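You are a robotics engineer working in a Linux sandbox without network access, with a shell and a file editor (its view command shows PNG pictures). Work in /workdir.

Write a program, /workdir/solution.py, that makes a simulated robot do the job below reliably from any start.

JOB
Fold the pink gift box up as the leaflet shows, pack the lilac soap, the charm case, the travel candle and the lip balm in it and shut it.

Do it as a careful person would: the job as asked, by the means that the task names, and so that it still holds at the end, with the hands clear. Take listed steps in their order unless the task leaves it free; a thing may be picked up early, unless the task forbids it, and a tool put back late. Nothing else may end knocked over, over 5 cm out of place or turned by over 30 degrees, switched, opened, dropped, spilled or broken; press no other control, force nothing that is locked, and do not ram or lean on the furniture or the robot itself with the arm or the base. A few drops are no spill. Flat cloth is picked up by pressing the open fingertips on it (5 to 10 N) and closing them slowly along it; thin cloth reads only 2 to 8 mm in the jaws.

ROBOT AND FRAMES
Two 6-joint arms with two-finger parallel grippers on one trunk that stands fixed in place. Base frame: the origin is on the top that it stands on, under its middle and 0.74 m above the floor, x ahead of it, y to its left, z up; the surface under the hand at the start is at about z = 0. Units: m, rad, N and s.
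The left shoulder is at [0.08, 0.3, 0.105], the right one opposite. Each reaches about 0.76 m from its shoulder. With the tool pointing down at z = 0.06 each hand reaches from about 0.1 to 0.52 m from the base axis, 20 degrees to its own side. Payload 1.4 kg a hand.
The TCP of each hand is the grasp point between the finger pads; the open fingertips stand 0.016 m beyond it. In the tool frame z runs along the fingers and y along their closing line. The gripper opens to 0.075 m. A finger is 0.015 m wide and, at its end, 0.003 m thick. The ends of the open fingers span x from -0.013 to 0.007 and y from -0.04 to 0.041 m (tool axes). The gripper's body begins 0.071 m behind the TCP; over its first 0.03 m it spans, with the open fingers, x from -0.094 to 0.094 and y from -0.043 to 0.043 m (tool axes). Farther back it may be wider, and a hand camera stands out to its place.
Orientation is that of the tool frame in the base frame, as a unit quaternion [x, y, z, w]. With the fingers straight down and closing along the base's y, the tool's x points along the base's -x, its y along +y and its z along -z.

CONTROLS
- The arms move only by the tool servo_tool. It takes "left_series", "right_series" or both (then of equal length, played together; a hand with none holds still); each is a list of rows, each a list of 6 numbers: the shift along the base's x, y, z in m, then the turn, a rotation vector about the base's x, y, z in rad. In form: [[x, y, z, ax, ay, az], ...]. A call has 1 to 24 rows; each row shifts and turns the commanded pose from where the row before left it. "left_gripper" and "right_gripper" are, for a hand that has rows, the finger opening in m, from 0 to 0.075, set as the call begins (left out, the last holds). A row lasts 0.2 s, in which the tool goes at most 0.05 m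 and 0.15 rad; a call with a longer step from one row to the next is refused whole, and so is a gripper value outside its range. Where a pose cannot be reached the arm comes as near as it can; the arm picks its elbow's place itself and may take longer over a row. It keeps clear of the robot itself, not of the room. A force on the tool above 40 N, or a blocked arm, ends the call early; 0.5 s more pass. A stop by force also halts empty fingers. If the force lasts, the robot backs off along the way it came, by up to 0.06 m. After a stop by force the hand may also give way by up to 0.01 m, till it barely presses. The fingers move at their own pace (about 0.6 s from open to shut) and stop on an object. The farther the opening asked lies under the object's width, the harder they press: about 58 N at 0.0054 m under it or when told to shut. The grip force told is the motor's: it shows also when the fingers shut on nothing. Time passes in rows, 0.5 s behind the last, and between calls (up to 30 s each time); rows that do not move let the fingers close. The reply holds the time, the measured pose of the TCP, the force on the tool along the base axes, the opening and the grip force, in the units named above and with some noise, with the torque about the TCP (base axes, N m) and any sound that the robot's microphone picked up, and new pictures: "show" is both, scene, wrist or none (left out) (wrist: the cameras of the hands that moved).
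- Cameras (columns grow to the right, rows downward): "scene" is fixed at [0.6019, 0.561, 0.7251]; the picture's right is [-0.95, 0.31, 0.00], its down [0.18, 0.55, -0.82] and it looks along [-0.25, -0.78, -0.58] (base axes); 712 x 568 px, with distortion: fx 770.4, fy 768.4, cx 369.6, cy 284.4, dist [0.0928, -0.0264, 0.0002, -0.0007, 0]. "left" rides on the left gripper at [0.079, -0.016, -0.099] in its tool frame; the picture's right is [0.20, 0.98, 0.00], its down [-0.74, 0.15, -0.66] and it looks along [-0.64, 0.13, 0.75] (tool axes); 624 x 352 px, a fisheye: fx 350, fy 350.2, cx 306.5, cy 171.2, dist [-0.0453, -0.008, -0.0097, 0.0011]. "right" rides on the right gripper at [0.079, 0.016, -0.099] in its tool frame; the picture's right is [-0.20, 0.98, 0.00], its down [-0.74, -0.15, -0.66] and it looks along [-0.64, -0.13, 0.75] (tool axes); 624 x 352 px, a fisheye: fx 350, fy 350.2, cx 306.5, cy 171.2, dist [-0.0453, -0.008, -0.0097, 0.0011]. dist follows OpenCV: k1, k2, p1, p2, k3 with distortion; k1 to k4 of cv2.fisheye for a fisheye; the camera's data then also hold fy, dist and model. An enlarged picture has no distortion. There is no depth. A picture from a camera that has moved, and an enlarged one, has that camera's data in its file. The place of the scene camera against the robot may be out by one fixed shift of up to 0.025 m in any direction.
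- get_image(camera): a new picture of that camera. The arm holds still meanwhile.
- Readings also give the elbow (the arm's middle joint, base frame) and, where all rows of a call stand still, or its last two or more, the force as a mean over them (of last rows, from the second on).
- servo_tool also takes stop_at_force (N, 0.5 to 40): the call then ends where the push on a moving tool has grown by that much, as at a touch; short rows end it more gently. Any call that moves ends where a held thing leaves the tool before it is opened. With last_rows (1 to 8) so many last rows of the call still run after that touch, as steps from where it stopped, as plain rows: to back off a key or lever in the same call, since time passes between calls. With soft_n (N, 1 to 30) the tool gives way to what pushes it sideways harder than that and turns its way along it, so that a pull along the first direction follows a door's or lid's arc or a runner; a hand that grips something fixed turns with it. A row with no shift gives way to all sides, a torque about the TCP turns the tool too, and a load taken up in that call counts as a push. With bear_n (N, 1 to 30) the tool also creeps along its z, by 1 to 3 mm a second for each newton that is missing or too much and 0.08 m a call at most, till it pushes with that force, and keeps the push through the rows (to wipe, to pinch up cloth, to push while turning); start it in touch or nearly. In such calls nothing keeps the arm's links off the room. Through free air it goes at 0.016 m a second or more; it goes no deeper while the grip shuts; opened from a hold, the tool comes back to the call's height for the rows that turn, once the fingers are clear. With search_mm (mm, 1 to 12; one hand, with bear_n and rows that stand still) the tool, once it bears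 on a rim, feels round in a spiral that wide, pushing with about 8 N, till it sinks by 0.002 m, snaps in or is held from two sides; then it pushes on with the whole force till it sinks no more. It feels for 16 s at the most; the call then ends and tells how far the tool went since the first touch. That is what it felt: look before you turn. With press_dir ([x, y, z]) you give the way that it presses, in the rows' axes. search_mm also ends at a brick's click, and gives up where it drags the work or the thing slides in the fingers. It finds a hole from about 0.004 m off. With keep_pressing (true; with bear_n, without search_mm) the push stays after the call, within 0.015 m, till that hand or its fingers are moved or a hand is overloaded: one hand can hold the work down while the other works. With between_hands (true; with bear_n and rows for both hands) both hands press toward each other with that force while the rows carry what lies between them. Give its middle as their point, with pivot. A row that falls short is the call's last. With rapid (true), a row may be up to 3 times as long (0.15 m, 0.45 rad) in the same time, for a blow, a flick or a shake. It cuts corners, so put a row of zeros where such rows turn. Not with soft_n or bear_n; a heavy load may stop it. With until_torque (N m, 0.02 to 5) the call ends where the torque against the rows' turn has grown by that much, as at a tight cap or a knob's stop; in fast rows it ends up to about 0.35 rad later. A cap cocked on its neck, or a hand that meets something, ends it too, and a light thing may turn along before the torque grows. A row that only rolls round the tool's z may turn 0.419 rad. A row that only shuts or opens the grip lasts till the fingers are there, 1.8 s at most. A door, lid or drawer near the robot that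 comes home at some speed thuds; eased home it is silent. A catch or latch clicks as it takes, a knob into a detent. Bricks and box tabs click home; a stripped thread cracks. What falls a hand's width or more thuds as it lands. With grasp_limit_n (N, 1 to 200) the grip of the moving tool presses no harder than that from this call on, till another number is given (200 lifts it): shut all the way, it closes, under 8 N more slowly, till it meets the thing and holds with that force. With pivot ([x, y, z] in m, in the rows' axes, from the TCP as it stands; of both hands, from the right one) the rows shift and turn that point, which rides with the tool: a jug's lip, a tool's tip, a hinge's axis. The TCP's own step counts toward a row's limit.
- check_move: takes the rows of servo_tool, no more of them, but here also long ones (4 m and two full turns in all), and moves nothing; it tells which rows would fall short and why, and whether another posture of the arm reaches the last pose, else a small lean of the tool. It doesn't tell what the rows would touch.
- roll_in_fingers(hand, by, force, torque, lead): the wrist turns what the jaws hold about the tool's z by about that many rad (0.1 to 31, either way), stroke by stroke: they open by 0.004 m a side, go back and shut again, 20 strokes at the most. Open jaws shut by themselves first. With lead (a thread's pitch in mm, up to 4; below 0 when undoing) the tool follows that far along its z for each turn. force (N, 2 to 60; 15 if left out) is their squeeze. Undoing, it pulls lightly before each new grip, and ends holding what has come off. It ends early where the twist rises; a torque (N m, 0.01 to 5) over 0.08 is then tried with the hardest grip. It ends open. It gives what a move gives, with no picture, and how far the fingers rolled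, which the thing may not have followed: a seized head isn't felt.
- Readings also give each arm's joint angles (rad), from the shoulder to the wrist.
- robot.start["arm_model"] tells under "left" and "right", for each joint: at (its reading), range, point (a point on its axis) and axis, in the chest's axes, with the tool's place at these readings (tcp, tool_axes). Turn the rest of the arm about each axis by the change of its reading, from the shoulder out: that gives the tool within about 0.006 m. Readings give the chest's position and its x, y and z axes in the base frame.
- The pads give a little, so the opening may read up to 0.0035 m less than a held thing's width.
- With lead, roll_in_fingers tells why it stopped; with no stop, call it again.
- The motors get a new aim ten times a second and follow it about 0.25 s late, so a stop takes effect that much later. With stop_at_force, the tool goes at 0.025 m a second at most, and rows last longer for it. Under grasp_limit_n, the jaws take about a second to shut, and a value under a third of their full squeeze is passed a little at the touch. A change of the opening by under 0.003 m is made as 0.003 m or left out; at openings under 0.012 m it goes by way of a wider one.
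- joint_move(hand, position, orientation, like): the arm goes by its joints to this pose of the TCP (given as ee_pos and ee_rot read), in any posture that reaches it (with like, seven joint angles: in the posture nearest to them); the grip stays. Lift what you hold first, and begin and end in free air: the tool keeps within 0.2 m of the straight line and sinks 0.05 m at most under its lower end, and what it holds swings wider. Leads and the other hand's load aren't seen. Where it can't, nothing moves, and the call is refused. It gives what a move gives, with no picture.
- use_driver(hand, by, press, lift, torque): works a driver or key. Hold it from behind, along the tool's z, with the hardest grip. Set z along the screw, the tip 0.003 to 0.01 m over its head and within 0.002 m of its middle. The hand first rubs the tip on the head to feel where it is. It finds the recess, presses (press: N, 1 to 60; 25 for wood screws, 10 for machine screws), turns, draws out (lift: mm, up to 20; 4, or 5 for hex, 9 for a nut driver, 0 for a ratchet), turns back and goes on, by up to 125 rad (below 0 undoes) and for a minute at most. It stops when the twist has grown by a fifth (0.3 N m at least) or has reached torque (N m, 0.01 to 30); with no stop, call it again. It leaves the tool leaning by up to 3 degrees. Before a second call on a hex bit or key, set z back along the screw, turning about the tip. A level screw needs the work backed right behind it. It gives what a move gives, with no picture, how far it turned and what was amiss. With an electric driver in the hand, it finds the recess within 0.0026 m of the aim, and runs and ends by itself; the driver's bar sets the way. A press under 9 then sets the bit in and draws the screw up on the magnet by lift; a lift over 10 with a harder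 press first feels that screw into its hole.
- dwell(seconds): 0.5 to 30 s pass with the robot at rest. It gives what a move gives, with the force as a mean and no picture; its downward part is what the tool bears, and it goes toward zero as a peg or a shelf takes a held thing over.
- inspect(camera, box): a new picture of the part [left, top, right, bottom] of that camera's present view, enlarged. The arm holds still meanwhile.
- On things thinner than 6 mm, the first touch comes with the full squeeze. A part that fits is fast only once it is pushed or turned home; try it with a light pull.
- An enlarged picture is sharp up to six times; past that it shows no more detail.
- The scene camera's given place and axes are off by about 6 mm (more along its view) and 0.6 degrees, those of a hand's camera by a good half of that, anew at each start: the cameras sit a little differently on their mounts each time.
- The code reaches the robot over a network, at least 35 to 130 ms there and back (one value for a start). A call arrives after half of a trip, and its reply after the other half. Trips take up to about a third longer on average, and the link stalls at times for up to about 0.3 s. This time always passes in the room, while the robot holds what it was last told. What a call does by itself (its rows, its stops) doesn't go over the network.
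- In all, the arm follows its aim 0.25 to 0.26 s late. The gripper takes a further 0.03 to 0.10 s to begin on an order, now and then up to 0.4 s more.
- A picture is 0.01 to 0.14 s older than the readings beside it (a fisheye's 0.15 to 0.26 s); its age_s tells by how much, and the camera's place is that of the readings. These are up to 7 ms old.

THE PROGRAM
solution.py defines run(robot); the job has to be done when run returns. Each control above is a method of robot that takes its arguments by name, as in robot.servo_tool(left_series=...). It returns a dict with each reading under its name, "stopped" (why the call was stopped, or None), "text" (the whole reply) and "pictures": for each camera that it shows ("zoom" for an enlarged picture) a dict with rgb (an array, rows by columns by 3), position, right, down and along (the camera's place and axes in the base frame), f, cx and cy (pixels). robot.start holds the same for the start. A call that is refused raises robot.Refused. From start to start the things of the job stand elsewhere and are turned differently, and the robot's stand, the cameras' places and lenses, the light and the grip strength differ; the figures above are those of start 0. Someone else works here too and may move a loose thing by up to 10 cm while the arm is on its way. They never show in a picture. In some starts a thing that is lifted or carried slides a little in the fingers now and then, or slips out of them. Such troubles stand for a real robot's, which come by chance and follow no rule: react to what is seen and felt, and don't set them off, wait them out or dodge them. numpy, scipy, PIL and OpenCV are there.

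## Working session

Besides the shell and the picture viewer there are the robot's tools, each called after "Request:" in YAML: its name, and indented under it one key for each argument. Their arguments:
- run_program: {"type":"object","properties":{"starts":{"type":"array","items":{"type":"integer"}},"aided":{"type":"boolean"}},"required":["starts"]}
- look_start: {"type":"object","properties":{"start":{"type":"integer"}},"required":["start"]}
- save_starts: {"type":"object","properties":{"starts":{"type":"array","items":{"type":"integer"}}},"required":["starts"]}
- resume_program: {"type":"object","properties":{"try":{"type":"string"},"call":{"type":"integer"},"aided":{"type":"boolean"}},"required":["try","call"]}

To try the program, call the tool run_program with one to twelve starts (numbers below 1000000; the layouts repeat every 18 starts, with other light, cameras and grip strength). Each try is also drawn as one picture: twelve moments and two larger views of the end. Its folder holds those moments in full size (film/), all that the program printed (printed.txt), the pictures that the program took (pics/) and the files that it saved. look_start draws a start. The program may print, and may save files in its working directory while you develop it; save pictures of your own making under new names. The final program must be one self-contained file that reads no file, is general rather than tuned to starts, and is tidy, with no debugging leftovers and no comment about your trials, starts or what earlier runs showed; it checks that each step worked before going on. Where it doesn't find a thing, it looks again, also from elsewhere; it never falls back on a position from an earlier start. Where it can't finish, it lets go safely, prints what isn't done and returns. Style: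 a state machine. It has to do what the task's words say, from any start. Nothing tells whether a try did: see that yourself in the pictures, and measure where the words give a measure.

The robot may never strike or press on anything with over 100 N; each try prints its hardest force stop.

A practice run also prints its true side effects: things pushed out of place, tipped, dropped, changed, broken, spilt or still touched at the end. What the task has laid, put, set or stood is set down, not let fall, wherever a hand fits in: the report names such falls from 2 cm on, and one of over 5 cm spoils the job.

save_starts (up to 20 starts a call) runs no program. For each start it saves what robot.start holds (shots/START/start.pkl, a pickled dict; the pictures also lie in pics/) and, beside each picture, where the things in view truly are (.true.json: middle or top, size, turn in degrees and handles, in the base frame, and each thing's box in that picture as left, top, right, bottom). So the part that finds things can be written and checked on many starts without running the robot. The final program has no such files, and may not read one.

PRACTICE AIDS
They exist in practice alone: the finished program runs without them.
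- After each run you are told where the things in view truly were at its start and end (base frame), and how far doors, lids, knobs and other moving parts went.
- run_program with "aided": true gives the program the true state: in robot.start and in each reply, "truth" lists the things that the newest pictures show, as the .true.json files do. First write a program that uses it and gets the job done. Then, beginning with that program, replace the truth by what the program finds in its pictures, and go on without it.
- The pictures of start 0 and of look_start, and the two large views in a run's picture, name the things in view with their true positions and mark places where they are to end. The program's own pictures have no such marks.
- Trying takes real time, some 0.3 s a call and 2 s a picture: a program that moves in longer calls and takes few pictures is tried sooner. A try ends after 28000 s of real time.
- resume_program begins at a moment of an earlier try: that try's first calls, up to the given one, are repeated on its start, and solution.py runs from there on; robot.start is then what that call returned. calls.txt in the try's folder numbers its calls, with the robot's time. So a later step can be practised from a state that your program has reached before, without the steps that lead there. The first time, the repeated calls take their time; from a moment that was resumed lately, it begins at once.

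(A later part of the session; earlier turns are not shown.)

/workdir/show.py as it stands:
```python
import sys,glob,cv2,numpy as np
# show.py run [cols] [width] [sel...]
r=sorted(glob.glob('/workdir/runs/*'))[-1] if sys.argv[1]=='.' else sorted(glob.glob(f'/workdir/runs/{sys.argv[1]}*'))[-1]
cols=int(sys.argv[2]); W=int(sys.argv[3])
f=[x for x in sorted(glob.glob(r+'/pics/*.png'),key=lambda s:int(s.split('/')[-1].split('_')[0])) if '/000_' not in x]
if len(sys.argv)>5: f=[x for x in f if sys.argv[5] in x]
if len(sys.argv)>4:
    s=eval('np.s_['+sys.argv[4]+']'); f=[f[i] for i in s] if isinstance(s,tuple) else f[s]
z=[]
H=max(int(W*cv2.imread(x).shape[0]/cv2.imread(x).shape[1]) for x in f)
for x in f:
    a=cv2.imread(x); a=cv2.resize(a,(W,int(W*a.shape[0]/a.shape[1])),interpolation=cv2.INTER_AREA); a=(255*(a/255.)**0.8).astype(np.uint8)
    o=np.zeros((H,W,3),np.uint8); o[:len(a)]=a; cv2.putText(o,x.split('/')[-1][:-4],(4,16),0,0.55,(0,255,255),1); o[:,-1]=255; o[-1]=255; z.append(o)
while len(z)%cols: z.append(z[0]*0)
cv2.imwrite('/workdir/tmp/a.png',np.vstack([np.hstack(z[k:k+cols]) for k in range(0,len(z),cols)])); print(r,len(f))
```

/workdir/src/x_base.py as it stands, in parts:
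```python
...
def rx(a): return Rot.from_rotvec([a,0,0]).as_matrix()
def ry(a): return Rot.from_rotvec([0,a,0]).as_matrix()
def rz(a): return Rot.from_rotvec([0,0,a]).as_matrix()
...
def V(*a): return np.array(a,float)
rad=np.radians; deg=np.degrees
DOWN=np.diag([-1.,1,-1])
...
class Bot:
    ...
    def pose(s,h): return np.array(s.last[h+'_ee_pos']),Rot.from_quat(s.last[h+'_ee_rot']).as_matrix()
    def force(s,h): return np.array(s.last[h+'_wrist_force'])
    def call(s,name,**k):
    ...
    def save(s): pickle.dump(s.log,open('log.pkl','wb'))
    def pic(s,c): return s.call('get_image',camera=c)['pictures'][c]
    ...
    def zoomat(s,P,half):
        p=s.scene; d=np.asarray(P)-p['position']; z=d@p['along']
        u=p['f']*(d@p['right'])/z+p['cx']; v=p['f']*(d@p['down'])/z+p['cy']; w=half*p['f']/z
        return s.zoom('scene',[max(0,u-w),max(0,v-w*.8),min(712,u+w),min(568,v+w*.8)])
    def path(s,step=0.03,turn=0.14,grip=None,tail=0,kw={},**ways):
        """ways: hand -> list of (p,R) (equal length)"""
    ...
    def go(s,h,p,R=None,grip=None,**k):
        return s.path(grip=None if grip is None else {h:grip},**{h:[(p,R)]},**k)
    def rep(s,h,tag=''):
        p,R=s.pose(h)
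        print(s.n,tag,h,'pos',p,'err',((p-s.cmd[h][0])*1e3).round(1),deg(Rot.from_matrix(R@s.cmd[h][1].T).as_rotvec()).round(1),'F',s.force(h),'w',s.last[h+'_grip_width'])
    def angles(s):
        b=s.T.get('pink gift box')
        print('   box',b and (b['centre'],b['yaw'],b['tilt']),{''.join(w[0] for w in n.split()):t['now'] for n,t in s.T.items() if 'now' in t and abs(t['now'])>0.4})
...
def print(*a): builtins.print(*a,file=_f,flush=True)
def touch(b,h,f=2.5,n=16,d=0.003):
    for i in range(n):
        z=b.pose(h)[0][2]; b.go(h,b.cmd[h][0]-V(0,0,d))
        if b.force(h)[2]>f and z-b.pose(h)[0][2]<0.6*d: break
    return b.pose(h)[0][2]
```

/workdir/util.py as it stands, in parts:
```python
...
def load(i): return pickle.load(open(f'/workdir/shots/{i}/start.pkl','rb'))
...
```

```bash
cd /workdir; ./out 200; python3 show.py . 3 500
```

```text
   box ([0.235, 0.074, 0.002], 92.0, 0) {}
3  right pos [0.2368 0.0246 0.0233] err [ 3.8  3.6 26.3] [ 1.7 -0.9 -0.3] F [ 0.5 -0.7 11.5] w 0.0
[ 0.     0.    -0.001]
8  left pos [0.2304 0.1827 0.0183] err [-0.6 21.3 -0.2] [ 5.2 -0.9  0.1] F [-0.1  7.4  5.8] w 0.0405
9 10 left pos [0.2306 0.1834 0.0209] err [-0.4 21.1 -8.7] [ 6.4 -0.3  0.3] F [ 1.3  4.2 -1.7] w 0.0405
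   box ([0.235, 0.074, 0.002], 92.0, 0) {'rs': 1.5}
10 25 left pos [0.2272 0.1689 0.0352] err [-3.8  6.  -4.5] [ 1.9  1.  -0.1] F [ 1.   0.2 -1.3] w 0.0399
   box ([0.235, 0.073, 0.002], 92.0, 0) {}
11 40 left pos [0.2307 0.1633 0.0473] err [-0.3  0.5 -1.4] [0.7 0.4 0.3] F [ 0.5 -0.4 -0.7] w 0.0399
   box ([0.235, 0.073, 0.002], 92.0, 0) {}
   box ([0.235, 0.073, 0.002], 92.0, 0) {}
/workdir/runs/011_start15 2
```

```bash
cd /workdir; cat > exp/e6.py <<'EOF'
def run(robot):
    b=Bot(robot); b.scene=b.pic('scene')
    c=V(*b.T['pink gift box']['centre'][:2],0); b.angles()
    RR=rz(rad(60))@ry(rad(-15))@DOWN
    b.go('right',c+V(0,-0.05,0.03),RR); b.go('right',c+V(-0.002,-0.053,-0.008),step=0.01); b.rep('right')
    h='left'; g=0.05
    def trial(part,tilt,yaw,pit,pre):
        if part=='right side': Y=np.eye(3); L=0.0432; sh=V(0,0,0)
        else: Y=rz(rad(-90)); L=0.0543; sh=V(0,-0.005,0)
        Y=rz(rad(2))@Y; n=Y[:,1]
        piv=V(*b.T[part]['pivot'][:2],0)+sh
        R=Y@rz(rad(yaw))@rx(rad(-tilt))@ry(rad(-pit))@DOWN; off=R@V(0,g/2,0.016)
        e=piv+n*L-off
        b.path(left=[(e+0.008*n+V(0,0,0.03),R),(e+0.008*n+V(0,0,0.002),R)],grip={h:g}); touch(b,h)
        b.path(left=[(b.cmd[h][0]+V(0,0,0.002),R),(b.cmd[h][0]+V(0,0,0.003)-n*(0.008+pre),R)],step=0.01); b.rep(h,(part,tilt,yaw,pit,pre))
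        p0=b.cmd[h][0].copy(); o=[]; mx=0
        for z in (0.004,0.007,0.01,0.013,0.016,0.02,0.025,0.03,0.035):
            b.go(h,p0+V(0,0,z)-n*(L-np.sqrt(L*L-(z-0.004)**2))); a=b.T[part]['now']; o.append((a,round(float(b.pose(h)[0][2]+off[2])*1e3,1),round(float(b.force(h)@n),1),float(b.force(h)[2])))
            mx=max(a,mx)
            if a<mx-0.3 or (z>0.015 and a<1.5): break
        print(*o)
        if a>10: b.pic('left')
        b.path(left=[(b.cmd[h][0]+n*0.04,R),(b.cmd[h][0]+n*0.04+V(0,0,0.03),R)]); b.angles()
        return b.T[part]['now']>8
    trial('right front ear',8,10,5,0.02)
    for v in [(8,0,0,0.025),(8,12,5,0.025),(8,-12,-5,0.025),(5,0,8,0.025),(12,30,0,0.025),(8,70,-5,0.025),(8,0,15,0.03)]:
        if trial('right side',*v): break
    b.zoomat(c+V(0,0.05,0.02),0.15)
    b.save()
EOF
./mk src/x_base.py exp/e6.py
```

```text
(no output)
```

Request:
resume_program:
  try: "010_start15"
  call: 2
  aided: true

```text
start 15: the program ran to its end; ended at 104 s after 95 calls; force stops 0; side effects: pamper box is still touched; picture: runs/012_start15/film.png
truly, at the start (base frame, m): pink gift box middle [0.198, 0.074, 0.002], turned 91.0 degrees; lilac soap middle [0.235, -0.197, 0.013], turned -100.0 degrees; pink gift box inside top [0.197, 0.074, 0.003], turned 91.0 degrees; charm case middle [0.198, -0.108, 0.015], turned -169.0 degrees; travel candle middle [0.369, 0.265, 0.014], turned 104.0 degrees; lip balm middle [0.21, 0.448, 0.012], turned -155.0 degrees; pink gift box right front ear middle [0.286, 0.189, 0.002], turned to -0.0 degrees (shut 90.0, open 0.0); pink gift box inner wall middle [0.336, 0.078, 0.002], turned to 0.0 degrees (shut 90.0, open 0.0); pink gift box right side middle [0.196, 0.187, 0.002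], turned to 0.0 degrees (shut 90.0, open 0.0); pink gift box wall top middle [0.311, 0.077, 0.002], turned to -0.0 degrees (shut 90.0, open 0.0); pink gift box front wall middle [0.287, 0.076, 0.002], turned to -0.0 degrees (shut 90.0, open 0.0); pink gift box left front ear middle [0.291, -0.036, 0.002], turned to -0.0 degrees (shut 90.0, open 0.0); pink gift box right back ear middle [0.108, 0.185, 0.002], turned to 0.0 degrees (shut 90.0, open 0.0); pink gift box left side middle [0.201, -0.039, 0.002], turned to 0.0 degrees (shut 90.0, open 0.0); pink gift box back wall middle [0.11, 0.072, 0.002], turned to -0.0 degrees (shut 90.0, open 0.0); pink gift box left back ear middle [0.113, -0.041, 0.002], turned to 0.0 degrees (shut 90.0, open 0.0)
truly, at the end (base frame, m): pink gift box middle [0.232, 0.072, 0.002], turned 95.0 degrees; lilac soap middle [0.235, -0.197, 0.013], turned -100.0 degrees; pink gift box inside top [0.23, 0.072, 0.003], turned 95.0 degrees; charm case middle [0.198, -0.108, 0.015], turned -169.0 degrees; travel candle middle [0.369, 0.265, 0.014], turned 104.0 degrees; lip balm middle [0.21, 0.448, 0.012], turned -155.0 degrees; pink gift box right side middle [0.223, 0.185, 0.002], turned to 0.0 degrees (shut 90.0, open 0.0); pink gift box left side middle [0.242, -0.04, 0.002], turned to 0.5 degrees (shut 90.0, open 0.0); pink gift box front wall middle [0.32, 0.08, 0.002], turned to 0.0 degrees (shut 90.0, open 0.0); pink gift box right back ear middle [0.135, 0.177, 0.002], turned to 0.3 degrees (shut 90.0, open 0.0); pink gift box back wall middle [0.144, 0.065, 0.002], turned to 0.1 degrees (shut 90.0, open 0.0); pink gift box left back ear middle [0.154, -0.048, 0.002], turned to 0.3 degrees (shut 90.0, open 0.0); pink gift box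 right front ear middle [0.313, 0.192, 0.003], turned to 2.8 degrees (shut 90.0, open 0.0); pink gift box left front ear middle [0.332, -0.033, 0.002], turned to 0.0 degrees (shut 90.0, open 0.0); pink gift box wall top middle [0.345, 0.082, 0.002], turned to 0.0 degrees (shut 90.0, open 0.0); pink gift box inner wall middle [0.369, 0.084, 0.002], turned to -0.0 degrees (shut 90.0, open 0.0)
truly, parts that move: pink gift box right front ear turns from 90 (shut) to 0 (open) degrees: -0 at the start, -0 to 15.9 on the way, 2.8 at the end; pink gift box inner wall turns from 90 (shut) to 0 (open) degrees: 0 at the start, 0 to 0 on the way, -0 at the end; pink gift box right side turns from 90 (shut) to 0 (open) degrees: 0 at the start, 0 to 13.8 on the way, 0 at the end; pink gift box wall top turns from 90 (shut) to 0 (open) degrees: -0 at the start, -0 to -0 on the way, 0 at the end; pink gift box front wall turns from 90 (shut) to 0 (open) degrees: -0 at the start, -0 to -0 on the way, 0 at the end; pink gift box left front ear turns from 90 (shut) to 0 (open) degrees: -0 at the start, -0 to -0 on the way, 0 at the end; pink gift box right back ear turns from 90 (shut) to 0 (open) degrees: 0 at the start, 0 to 0.4 on the way, 0.3 at the end; pink gift box left side turns from 90 (shut) to 0 (open) degrees: 0 at the start, 0 to 0.5 on the way, 0.5 at the end
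```

```bash
cd /workdir; ./out 260; python3 show.py . 3 500
```

```text
   box ([0.235, 0.074, 0.002], 92.0, 0) {}
3  right pos [0.2365 0.0249 0.0231] err [ 3.5  3.9 31.1] [ 2.4 -1.3 -0.5] F [-0.7 -0.8 13.4] w 0.0
8 ('right front ear', 8, 10, 5, 0.02) left pos [0.324  0.1826 0.0194] err [19.1 -0.3  4.1] [ 0.1 -3.8 -0.4] F [ 3.3 -0.6  3.2] w 0.0501
(0.0, 0.7, 1.1, 1.3) (0.0, 0.8, 2.7, -1.5) (0.9, 1.9, 2.2, -0.2) (3.6, 4.4, 1.8, -1.5) (6.6, 7.3, 2.5, -1.0) (10.4, 10.9, 2.6, -1.5) (15.9, 16.1, 2.8, -1.1) (2.7, 22.5, 0.6, -0.7)
   box ([0.234, 0.074, 0.002], 93.0, 0) {'rfe': 2.7}
21 ('right side', 8, 0, 0, 0.025) left pos [0.2288 0.1775 0.0182] err [-1.4 16.8 -0.1] [ 3.8 -0.5 -0.1] F [-1.   4.5  1.9] w 0.0504
(0.1, -0.9, 4.8, -0.2) (2.6, 0.9, 3.3, -1.5) (4.4, 2.5, 4.0, -1.1) (1.1, 8.5, 0.7, -0.9)
   box ([0.234, 0.074, 0.002], 93.0, 0) {'rs': 1.1, 'rfe': 2.7}
30 ('right side', 8, 12, 5, 0.025) left pos [0.2347 0.1776 0.0192] err [ 1.2 16.6  0.9] [ 3.5 -0.3  0. ] F [-1.1  4.2  3.5] w 0.0501
(0.1, 0.2, 4.0, 0.7) (0.5, 0.4, 4.2, -0.8) (3.2, 2.6, 4.1, -2.3) (1.3, 5.2, 0.8, -1.1)
   box ([0.234, 0.074, 0.002], 93.0, 0) {'rs': 1.3, 'rfe': 2.7}
39 ('right side', 8, -12, -5, 0.025) left pos [0.2252 0.1797 0.0181] err [-1.6 18.9 -0.2] [ 3.7 -0.2 -0.5] F [1.  5.6 2.6] w 0.0504
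(1.2, -0.9, 6.3, -0.8) (2.4, 0.3, 4.9, -2.2) (4.6, 1.9, 5.3, -1.6) (8.0, 4.5, 5.3, -2.7) (0.2, 7.0, 1.4, -0.7)
   box ([0.234, 0.074, 0.002], 93.0, 0) {'rfe': 2.8}
49 ('right side', 5, 0, 8, 0.025) left pos [0.2273 0.1763 0.0206] err [-0.7 16.7  3.6] [ 3.4 -0.5 -0.4] F [0.8 3.4 5.8] w 0.0498
(-0.0, 2.8, 1.9, 1.1) (-0.0, 4.1, 1.3, -0.4) (-0.0, 6.5, 1.9, -1.6) (-0.0, 7.8, 0.5, 0.0) (-0.0, 10.9, 1.4, -0.5)
   box ([0.234, 0.074, 0.002], 93.0, 0) {'rfe': 2.8}
59 ('right side', 12, 30, 0, 0.025) left pos [0.2409 0.1923 0.0203] err [ 0.3 26.   0.5] [ 6.  -1.  -0.4] F [0.8 8.4 9.8] w 0.0504
(-0.0, 0.7, 3.5, 2.5) (0.0, 0.8, 3.7, -0.6) (1.3, 1.7, 3.5, -0.4) (3.3, 3.0, 5.1, -2.0) (0.9, 8.1, 0.4, -0.5)
   box ([0.234, 0.074, 0.002], 93.0, 0) {'rs': 0.9, 'rfe': 2.8}
69 ('right side', 8, 70, -5, 0.025) left pos [0.253  0.201  0.0205] err [ 1.8 22.4  2.2] [ 5.4 -0.8 -0.1] F [-0.1 10.2 10. ] w 0.0501
  >> 78 left hand out of reach, approached as far as the arm can: row 1 (row 1: the arm would meet the other arm; short by 0.006 m and 0.0 rad)
(0.8, 1.4, 8.3, 6.1) (0.9, 1.6, 7.8, 1.6) (0.9, 1.7, 7.4, -0.9) (0.9, 1.7, 7.6, -1.2) (3.4, 3.4, 4.8, -2.3) (6.4, 5.6, 7.8, -2.6) (11.0, 8.8, 5.2, -4.0) (13.8, 12.2, 5.2, -3.8) (13.8, 12.2, 6.0, -3.5)
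   box ([0.232, 0.072, 0.002], 95.0, 0) {'ls': 0.5, 'rfe': 2.8}
88 ('right side', 8, 0, 15, 0.03) left pos [0.2242 0.1532 0.023 ] err [ 4.  -0.3 17.2] [ 2.3  5.5 -0.8] F [-0.3  5.6  7.8] w 0.0504
(-0.0, 5.1, 3.3, 3.7) (0.0, 7.1, 2.3, 0.8) (0.0, 9.2, 0.0, 0.7) (0.0, 11.8, 0.8, -0.2) (0.0, 14.5, 0.7, -0.6)
   box ([0.232, 0.072, 0.002], 95.0, 0) {'ls': 0.5, 'rfe': 2.8}
/workdir/runs/012_start15 3
```

```bash
cd /workdir
cat > exp/e7.py <<'EOF'
def run(robot):
    b=Bot(robot); b.scene=b.pic('scene'); b.angles()
    c=V(*b.T['pink gift box']['centre'][:2],0); Y=rz(rad(b.T['pink gift box']['yaw']-90))
    h='left'; g=0.05; dz=V(0,0,0)
    def P(u,v,z,tilt):
        R=Y@rx(rad(-tilt))@DOWN
        return (c+Y@V(u,v,z)-R@V(0,g/2+0.002,0.016)+dz,R)
    def A(r,th,tilt): return P(0,0.0915+r*np.cos(rad(th))+0.004*np.sin(rad(th)),0.0015+r*np.sin(rad(th))-0.003*np.cos(rad(th)),tilt)
    b.path(left=[P(0.113,0.145,0.04,62),P(0.113,0.14,0.005,62)],grip={h:g}); touch(b,h); dz=b.cmd[h][0]-P(0.113,0.14,0.0,62)[0]+V(0,0,0.003); print(dz)
    b.go(h,*P(0.113,0.112,0,62),step=0.005); b.rep(h); b.angles(); b.pic('left')
    if b.T['right front ear']['now']<3.5: return
    b.path(left=[P(0.11,0.115,0.006,55),P(0.0,0.12,0.006,55)],step=0.015); b.rep(h); b.angles(); b.pic('left')
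    dz=V(0,0,0)
    for th in (25,45,70,90,110,130,150):
        tl=lambda t: max(0,55-max(0,t-30)*0.7)
        b.path(left=[A(0.031,t,tl(t)) for t in range(max(15,th-65),th+1,5)[::-2][::-1]]); b.rep(h,th); b.angles()
        if th>=130: b.pic('left')
        b.path(left=[A(0.031,t,tl(t)) for t in range(th-15,max(5,th-65),-15)]); b.rep(h); b.angles()
    b.call('dwell',seconds=3); b.angles()
    b.call('dwell',seconds=10); b.angles()
    b.zoomat(c+V(0,0.05,0.02),0.15)
    b.save()
EOF
./mk src/x_base.py exp/e7.py; sed -n 17,22p runs/012_start15/calls.txt
```

```text
17 22.1 s servo_tool
18 23.0 s servo_tool
19 24.2 s servo_tool
20 27.0 s servo_tool
21 27.9 s servo_tool
22 28.7 s servo_tool
```

Request:
resume_program:
  try: "012_start15"
  call: 19
  aided: true

```text
start 15: the program ran to its end; ended at 31 s after 5 calls; force stops 0; side effects: pamper box is still touched; pamper candle is still touched; picture: runs/013_start15/film.png
truly, at the start (base frame, m): pink gift box middle [0.198, 0.074, 0.002], turned 91.0 degrees; lilac soap middle [0.235, -0.197, 0.013], turned -100.0 degrees; pink gift box inside top [0.197, 0.074, 0.003], turned 91.0 degrees; charm case middle [0.198, -0.108, 0.015], turned -169.0 degrees; travel candle middle [0.369, 0.265, 0.014], turned 104.0 degrees; lip balm middle [0.21, 0.448, 0.012], turned -155.0 degrees; pink gift box right front ear middle [0.286, 0.189, 0.002], turned to -0.0 degrees (shut 90.0, open 0.0); pink gift box inner wall middle [0.336, 0.078, 0.002], turned to 0.0 degrees (shut 90.0, open 0.0); pink gift box right side middle [0.196, 0.187, 0.002], turned to 0.0 degrees (shut 90.0, open 0.0); pink gift box wall top middle [0.311, 0.077, 0.002], turned to -0.0 degrees (shut 90.0, open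 0.0); pink gift box front wall middle [0.287, 0.076, 0.002], turned to -0.0 degrees (shut 90.0, open 0.0); pink gift box left front ear middle [0.291, -0.036, 0.002], turned to -0.0 degrees (shut 90.0, open 0.0); pink gift box right back ear middle [0.108, 0.185, 0.002], turned to 0.0 degrees (shut 90.0, open 0.0); pink gift box left side middle [0.201, -0.039, 0.002], turned to 0.0 degrees (shut 90.0, open 0.0); pink gift box back wall middle [0.11, 0.072, 0.002], turned to -0.0 degrees (shut 90.0, open 0.0); pink gift box left back ear middle [0.113, -0.041, 0.002], turned to 0.0 degrees (shut 90.0, open 0.0)
truly, at the end (base frame, m): pink gift box middle [0.234, 0.074, 0.002], turned 93.0 degrees; lilac soap middle [0.235, -0.197, 0.013], turned -100.0 degrees; pink gift box inside top [0.233, 0.074, 0.003], turned 93.0 degrees; charm case middle [0.198, -0.108, 0.015], turned -169.0 degrees; travel candle middle [0.371, 0.234, 0.016], turned 105.0 degrees; lip balm middle [0.21, 0.448, 0.012], turned -155.0 degrees; pink gift box right front ear middle [0.319, 0.191, 0.003], turned to 2.7 degrees (shut 90.0, open 0.0); pink gift box left side middle [0.24, -0.039, 0.002], turned to 0.1 degrees (shut 90.0, open 0.0); pink gift box front wall middle [0.323, 0.078, 0.002], turned to 0.0 degrees (shut 90.0, open 0.0); pink gift box back wall middle [0.146, 0.07, 0.002], turned to 0.0 degrees (shut 90.0, open 0.0); pink gift box left back ear middle [0.153, -0.043, 0.002], turned to 0.3 degrees (shut 90.0, open 0.0); pink gift box left front ear middle [0.33, -0.034, 0.002], turned to 0.0 degrees (shut 90.0, open 0.0); pink gift box wall top middle [0.347, 0.08, 0.002], turned to 0.0 degrees (shut 90.0, open 0.0); pink gift box inner wall middle [0.372, 0.081, 0.002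], turned to 0.0 degrees (shut 90.0, open 0.0); pink gift box right side middle [0.229, 0.187, 0.002], turned to 0.0 degrees (shut 90.0, open 0.0); pink gift box lid middle [0.063, 0.066, 0.002], turned to -0.0 degrees (shut 90.0, open 0.0)
truly, parts that move: pink gift box right front ear turns from 90 (shut) to 0 (open) degrees: -0 at the start, -0 to 15.9 on the way, 2.7 at the end; pink gift box inner wall turns from 90 (shut) to 0 (open) degrees: 0 at the start, 0 to 0 on the way, 0 at the end; pink gift box right side turns from 90 (shut) to 0 (open) degrees: 0 at the start, 0 to 0 on the way, 0 at the end; pink gift box wall top turns from 90 (shut) to 0 (open) degrees: -0 at the start, -0 to -0 on the way, 0 at the end; pink gift box front wall turns from 90 (shut) to 0 (open) degrees: -0 at the start, -0 to -0 on the way, 0 at the end; pink gift box left front ear turns from 90 (shut) to 0 (open) degrees: -0 at the start, -0 to -0 on the way, 0 at the end; pink gift box right back ear turns from 90 (shut) to 0 (open) degrees: 0 at the start, 0 to 0.4 on the way, 0.4 at the end; pink gift box left side turns from 90 (shut) to 0 (open) degrees: 0 at the start, 0 to 0.1 on the way, 0.1 at the end
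```

```bash
cd /workdir; ./out 260; python3 show.py . 3 500
```

```text
   box ([0.234, 0.074, 0.002], 93.0, 0) {'rfe': 2.7}
[0.    0.    0.005]
4  left pos [0.3449 0.1907 0.0535] err [ 4.  -2.5 17.1] [-2.6 -0.4  2. ] F [1.7 3.4 5.2] w 0.0495
   box ([0.234, 0.074, 0.002], 93.0, 0) {'rfe': 2.7}
/workdir/runs/013_start15 2
```

```bash
cd /workdir; python3 - <<'EOF'
s=open('exp/e7.py').read()
s=s.replace("    b.path(left=[P(0.113,0.145,0.04,62)","""    b.path(left=[(V(0.369,0.265,0.08),DOWN),(V(0.369,0.265,0.024),DOWN)],grip={h:0.075},step=0.04); b.go(h,b.cmd[h][0],grip=0.04)
    b.path(left=[(V(0.369,0.265,0.05),DOWN),(V(0.3,0.55,0.05),DOWN),(V(0.3,0.55,0.024),DOWN)],step=0.045); b.go(h,b.cmd[h][0],grip=0.075)
    b.path(left=[(V(0.3,0.55,0.1),DOWN),P(0.113,0.145,0.06,62)],step=0.045)
    b.path(left=[P(0.113,0.145,0.04,62)""")
open('exp/e7.py','w').write(s)
EOF
./mk src/x_base.py exp/e7.py
```

```text
(no output)
```

Request:
resume_program:
  try: "012_start15"
  call: 19
  aided: true

```text
start 15: the program ran to its end; ended at 42 s after 14 calls; force stops 1, the hardest at 40 N; side effects: pamper box is still touched; picture: runs/014_start15/film.png
truly, at the start (base frame, m): pink gift box middle [0.198, 0.074, 0.002], turned 91.0 degrees; lilac soap middle [0.235, -0.197, 0.013], turned -100.0 degrees; pink gift box inside top [0.197, 0.074, 0.003], turned 91.0 degrees; charm case middle [0.198, -0.108, 0.015], turned -169.0 degrees; travel candle middle [0.369, 0.265, 0.014], turned 104.0 degrees; lip balm middle [0.21, 0.448, 0.012], turned -155.0 degrees; pink gift box right front ear middle [0.286, 0.189, 0.002], turned to -0.0 degrees (shut 90.0, open 0.0); pink gift box inner wall middle [0.336, 0.078, 0.002], turned to 0.0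 degrees (shut 90.0, open 0.0); pink gift box right side middle [0.196, 0.187, 0.002], turned to 0.0 degrees (shut 90.0, open 0.0); pink gift box wall top middle [0.311, 0.077, 0.002], turned to -0.0 degrees (shut 90.0, open 0.0); pink gift box front wall middle [0.287, 0.076, 0.002], turned to -0.0 degrees (shut 90.0, open 0.0); pink gift box left front ear middle [0.291, -0.036, 0.002], turned to -0.0 degrees (shut 90.0, open 0.0); pink gift box right back ear middle [0.108, 0.185, 0.002], turned to 0.0 degrees (shut 90.0, open 0.0); pink gift box left side middle [0.201, -0.039, 0.002], turned to 0.0 degrees (shut 90.0, open 0.0); pink gift box back wall middle [0.11, 0.072, 0.002], turned to -0.0 degrees (shut 90.0, open 0.0); pink gift box left back ear middle [0.113, -0.041, 0.002], turned to 0.0 degrees (shut 90.0, open 0.0)
truly, at the end (base frame, m): pink gift box middle [0.234, 0.074, 0.002], turned 93.0 degrees; lilac soap middle [0.235, -0.197, 0.013], turned -100.0 degrees; pink gift box inside top [0.233, 0.074, 0.003], turned 93.0 degrees; charm case middle [0.198, -0.108, 0.015], turned -169.0 degrees; travel candle middle [0.303, 0.544, 0.014], turned 105.0 degrees; lip balm middle [0.21, 0.448, 0.012], turned -155.0 degrees; pink gift box right front ear middle [0.319, 0.191, 0.003], turned to 2.7 degrees (shut 90.0, open 0.0); pink gift box left side middle [0.24, -0.039, 0.002], turned to 0.1 degrees (shut 90.0, open 0.0); pink gift box front wall middle [0.323, 0.079, 0.002], turned to 0.0 degrees (shut 90.0, open 0.0); pink gift box back wall middle [0.146, 0.07, 0.002], turned to 0.0 degrees (shut 90.0, open 0.0); pink gift box left back ear middle [0.153, -0.043, 0.002], turned to 0.3 degrees (shut 90.0, open 0.0); pink gift box left front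 ear middle [0.33, -0.034, 0.002], turned to 0.0 degrees (shut 90.0, open 0.0); pink gift box wall top middle [0.347, 0.08, 0.002], turned to 0.0 degrees (shut 90.0, open 0.0); pink gift box right side middle [0.229, 0.187, 0.002], turned to 0.0 degrees (shut 90.0, open 0.0); pink gift box inner wall middle [0.372, 0.081, 0.002], turned to 0.0 degrees (shut 90.0, open 0.0); pink gift box lid middle [0.063, 0.066, 0.002], turned to -0.0 degrees (shut 90.0, open 0.0)
truly, parts that move: pink gift box right front ear turns from 90 (shut) to 0 (open) degrees: -0 at the start, -0 to 2.7 on the way, 2.7 at the end; pink gift box inner wall turns from 90 (shut) to 0 (open) degrees: 0 at the start, 0 to 0 on the way, 0 at the end; pink gift box right side turns from 90 (shut) to 0 (open) degrees: 0 at the start, 0 to 0 on the way, 0 at the end; pink gift box wall top turns from 90 (shut) to 0 (open) degrees: -0 at the start, -0 to -0 on the way, 0 at the end; pink gift box front wall turns from 90 (shut) to 0 (open) degrees: -0 at the start, -0 to -0 on the way, 0 at the end; pink gift box left front ear turns from 90 (shut) to 0 (open) degrees: -0 at the start, -0 to -0 on the way, 0 at the end; pink gift box right back ear turns from 90 (shut) to 0 (open) degrees: 0 at the start, 0 to 0 on the way, 0 at the end; pink gift box left side turns from 90 (shut) to 0 (open) degrees: 0 at the start, 0 to 0.1 on the way, 0.1 at the end
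```

```bash
cd /workdir; ./out 260; python3 show.py . 3 500
```

```text
   box ([0.234, 0.074, 0.002], 93.0, 0) {'rfe': 2.7}
[ 0.     0.    -0.007]
  !! stopped 13 stopped in row 5 (left hand): the force on the tool passed its limit at 40 N (the readings are from after the stop); the commanded pose is now the measured one
  >> 13 stops so far: 1, the hardest at 40 N
  >> 13 stopped in row 5 (left hand): the force on the tool passed its limit at 40 N (the readings are from after the stop); the commanded pose is now the measured one
13  left pos [0.3461 0.2109 0.0338] err [0. 0. 0.] [0. 0. 0.] F [0.  0.3 0.6] w 0.0498
   box ([0.234, 0.074, 0.002], 93.0, 0) {'rfe': 2.7}
/workdir/runs/014_start15 2
```

```bash
cd /workdir; python3 show.py . 2 624; python3 -c "
import pickle
L=pickle.load(open('runs/014_start15/log.pkl','rb'))
for e in L[6:13]: print(e[0],e[3]['left_ee_pos'],e[4]['left'][0],e[3]['left_wrist_force'])
"
```

```text
/workdir/runs/014_start15 2Traceback (most recent call last):
  File "<string>", line 3, in <module>
    L=pickle.load(open('runs/014_start15/log.pkl','rb'))
                  ~~~~^^^^^^^^^^^^^^^^^^^^^^^^^^^^^^^^^
FileNotFoundError: [Errno 2] No such file or directory: 'runs/014_start15/log.pkl'
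```

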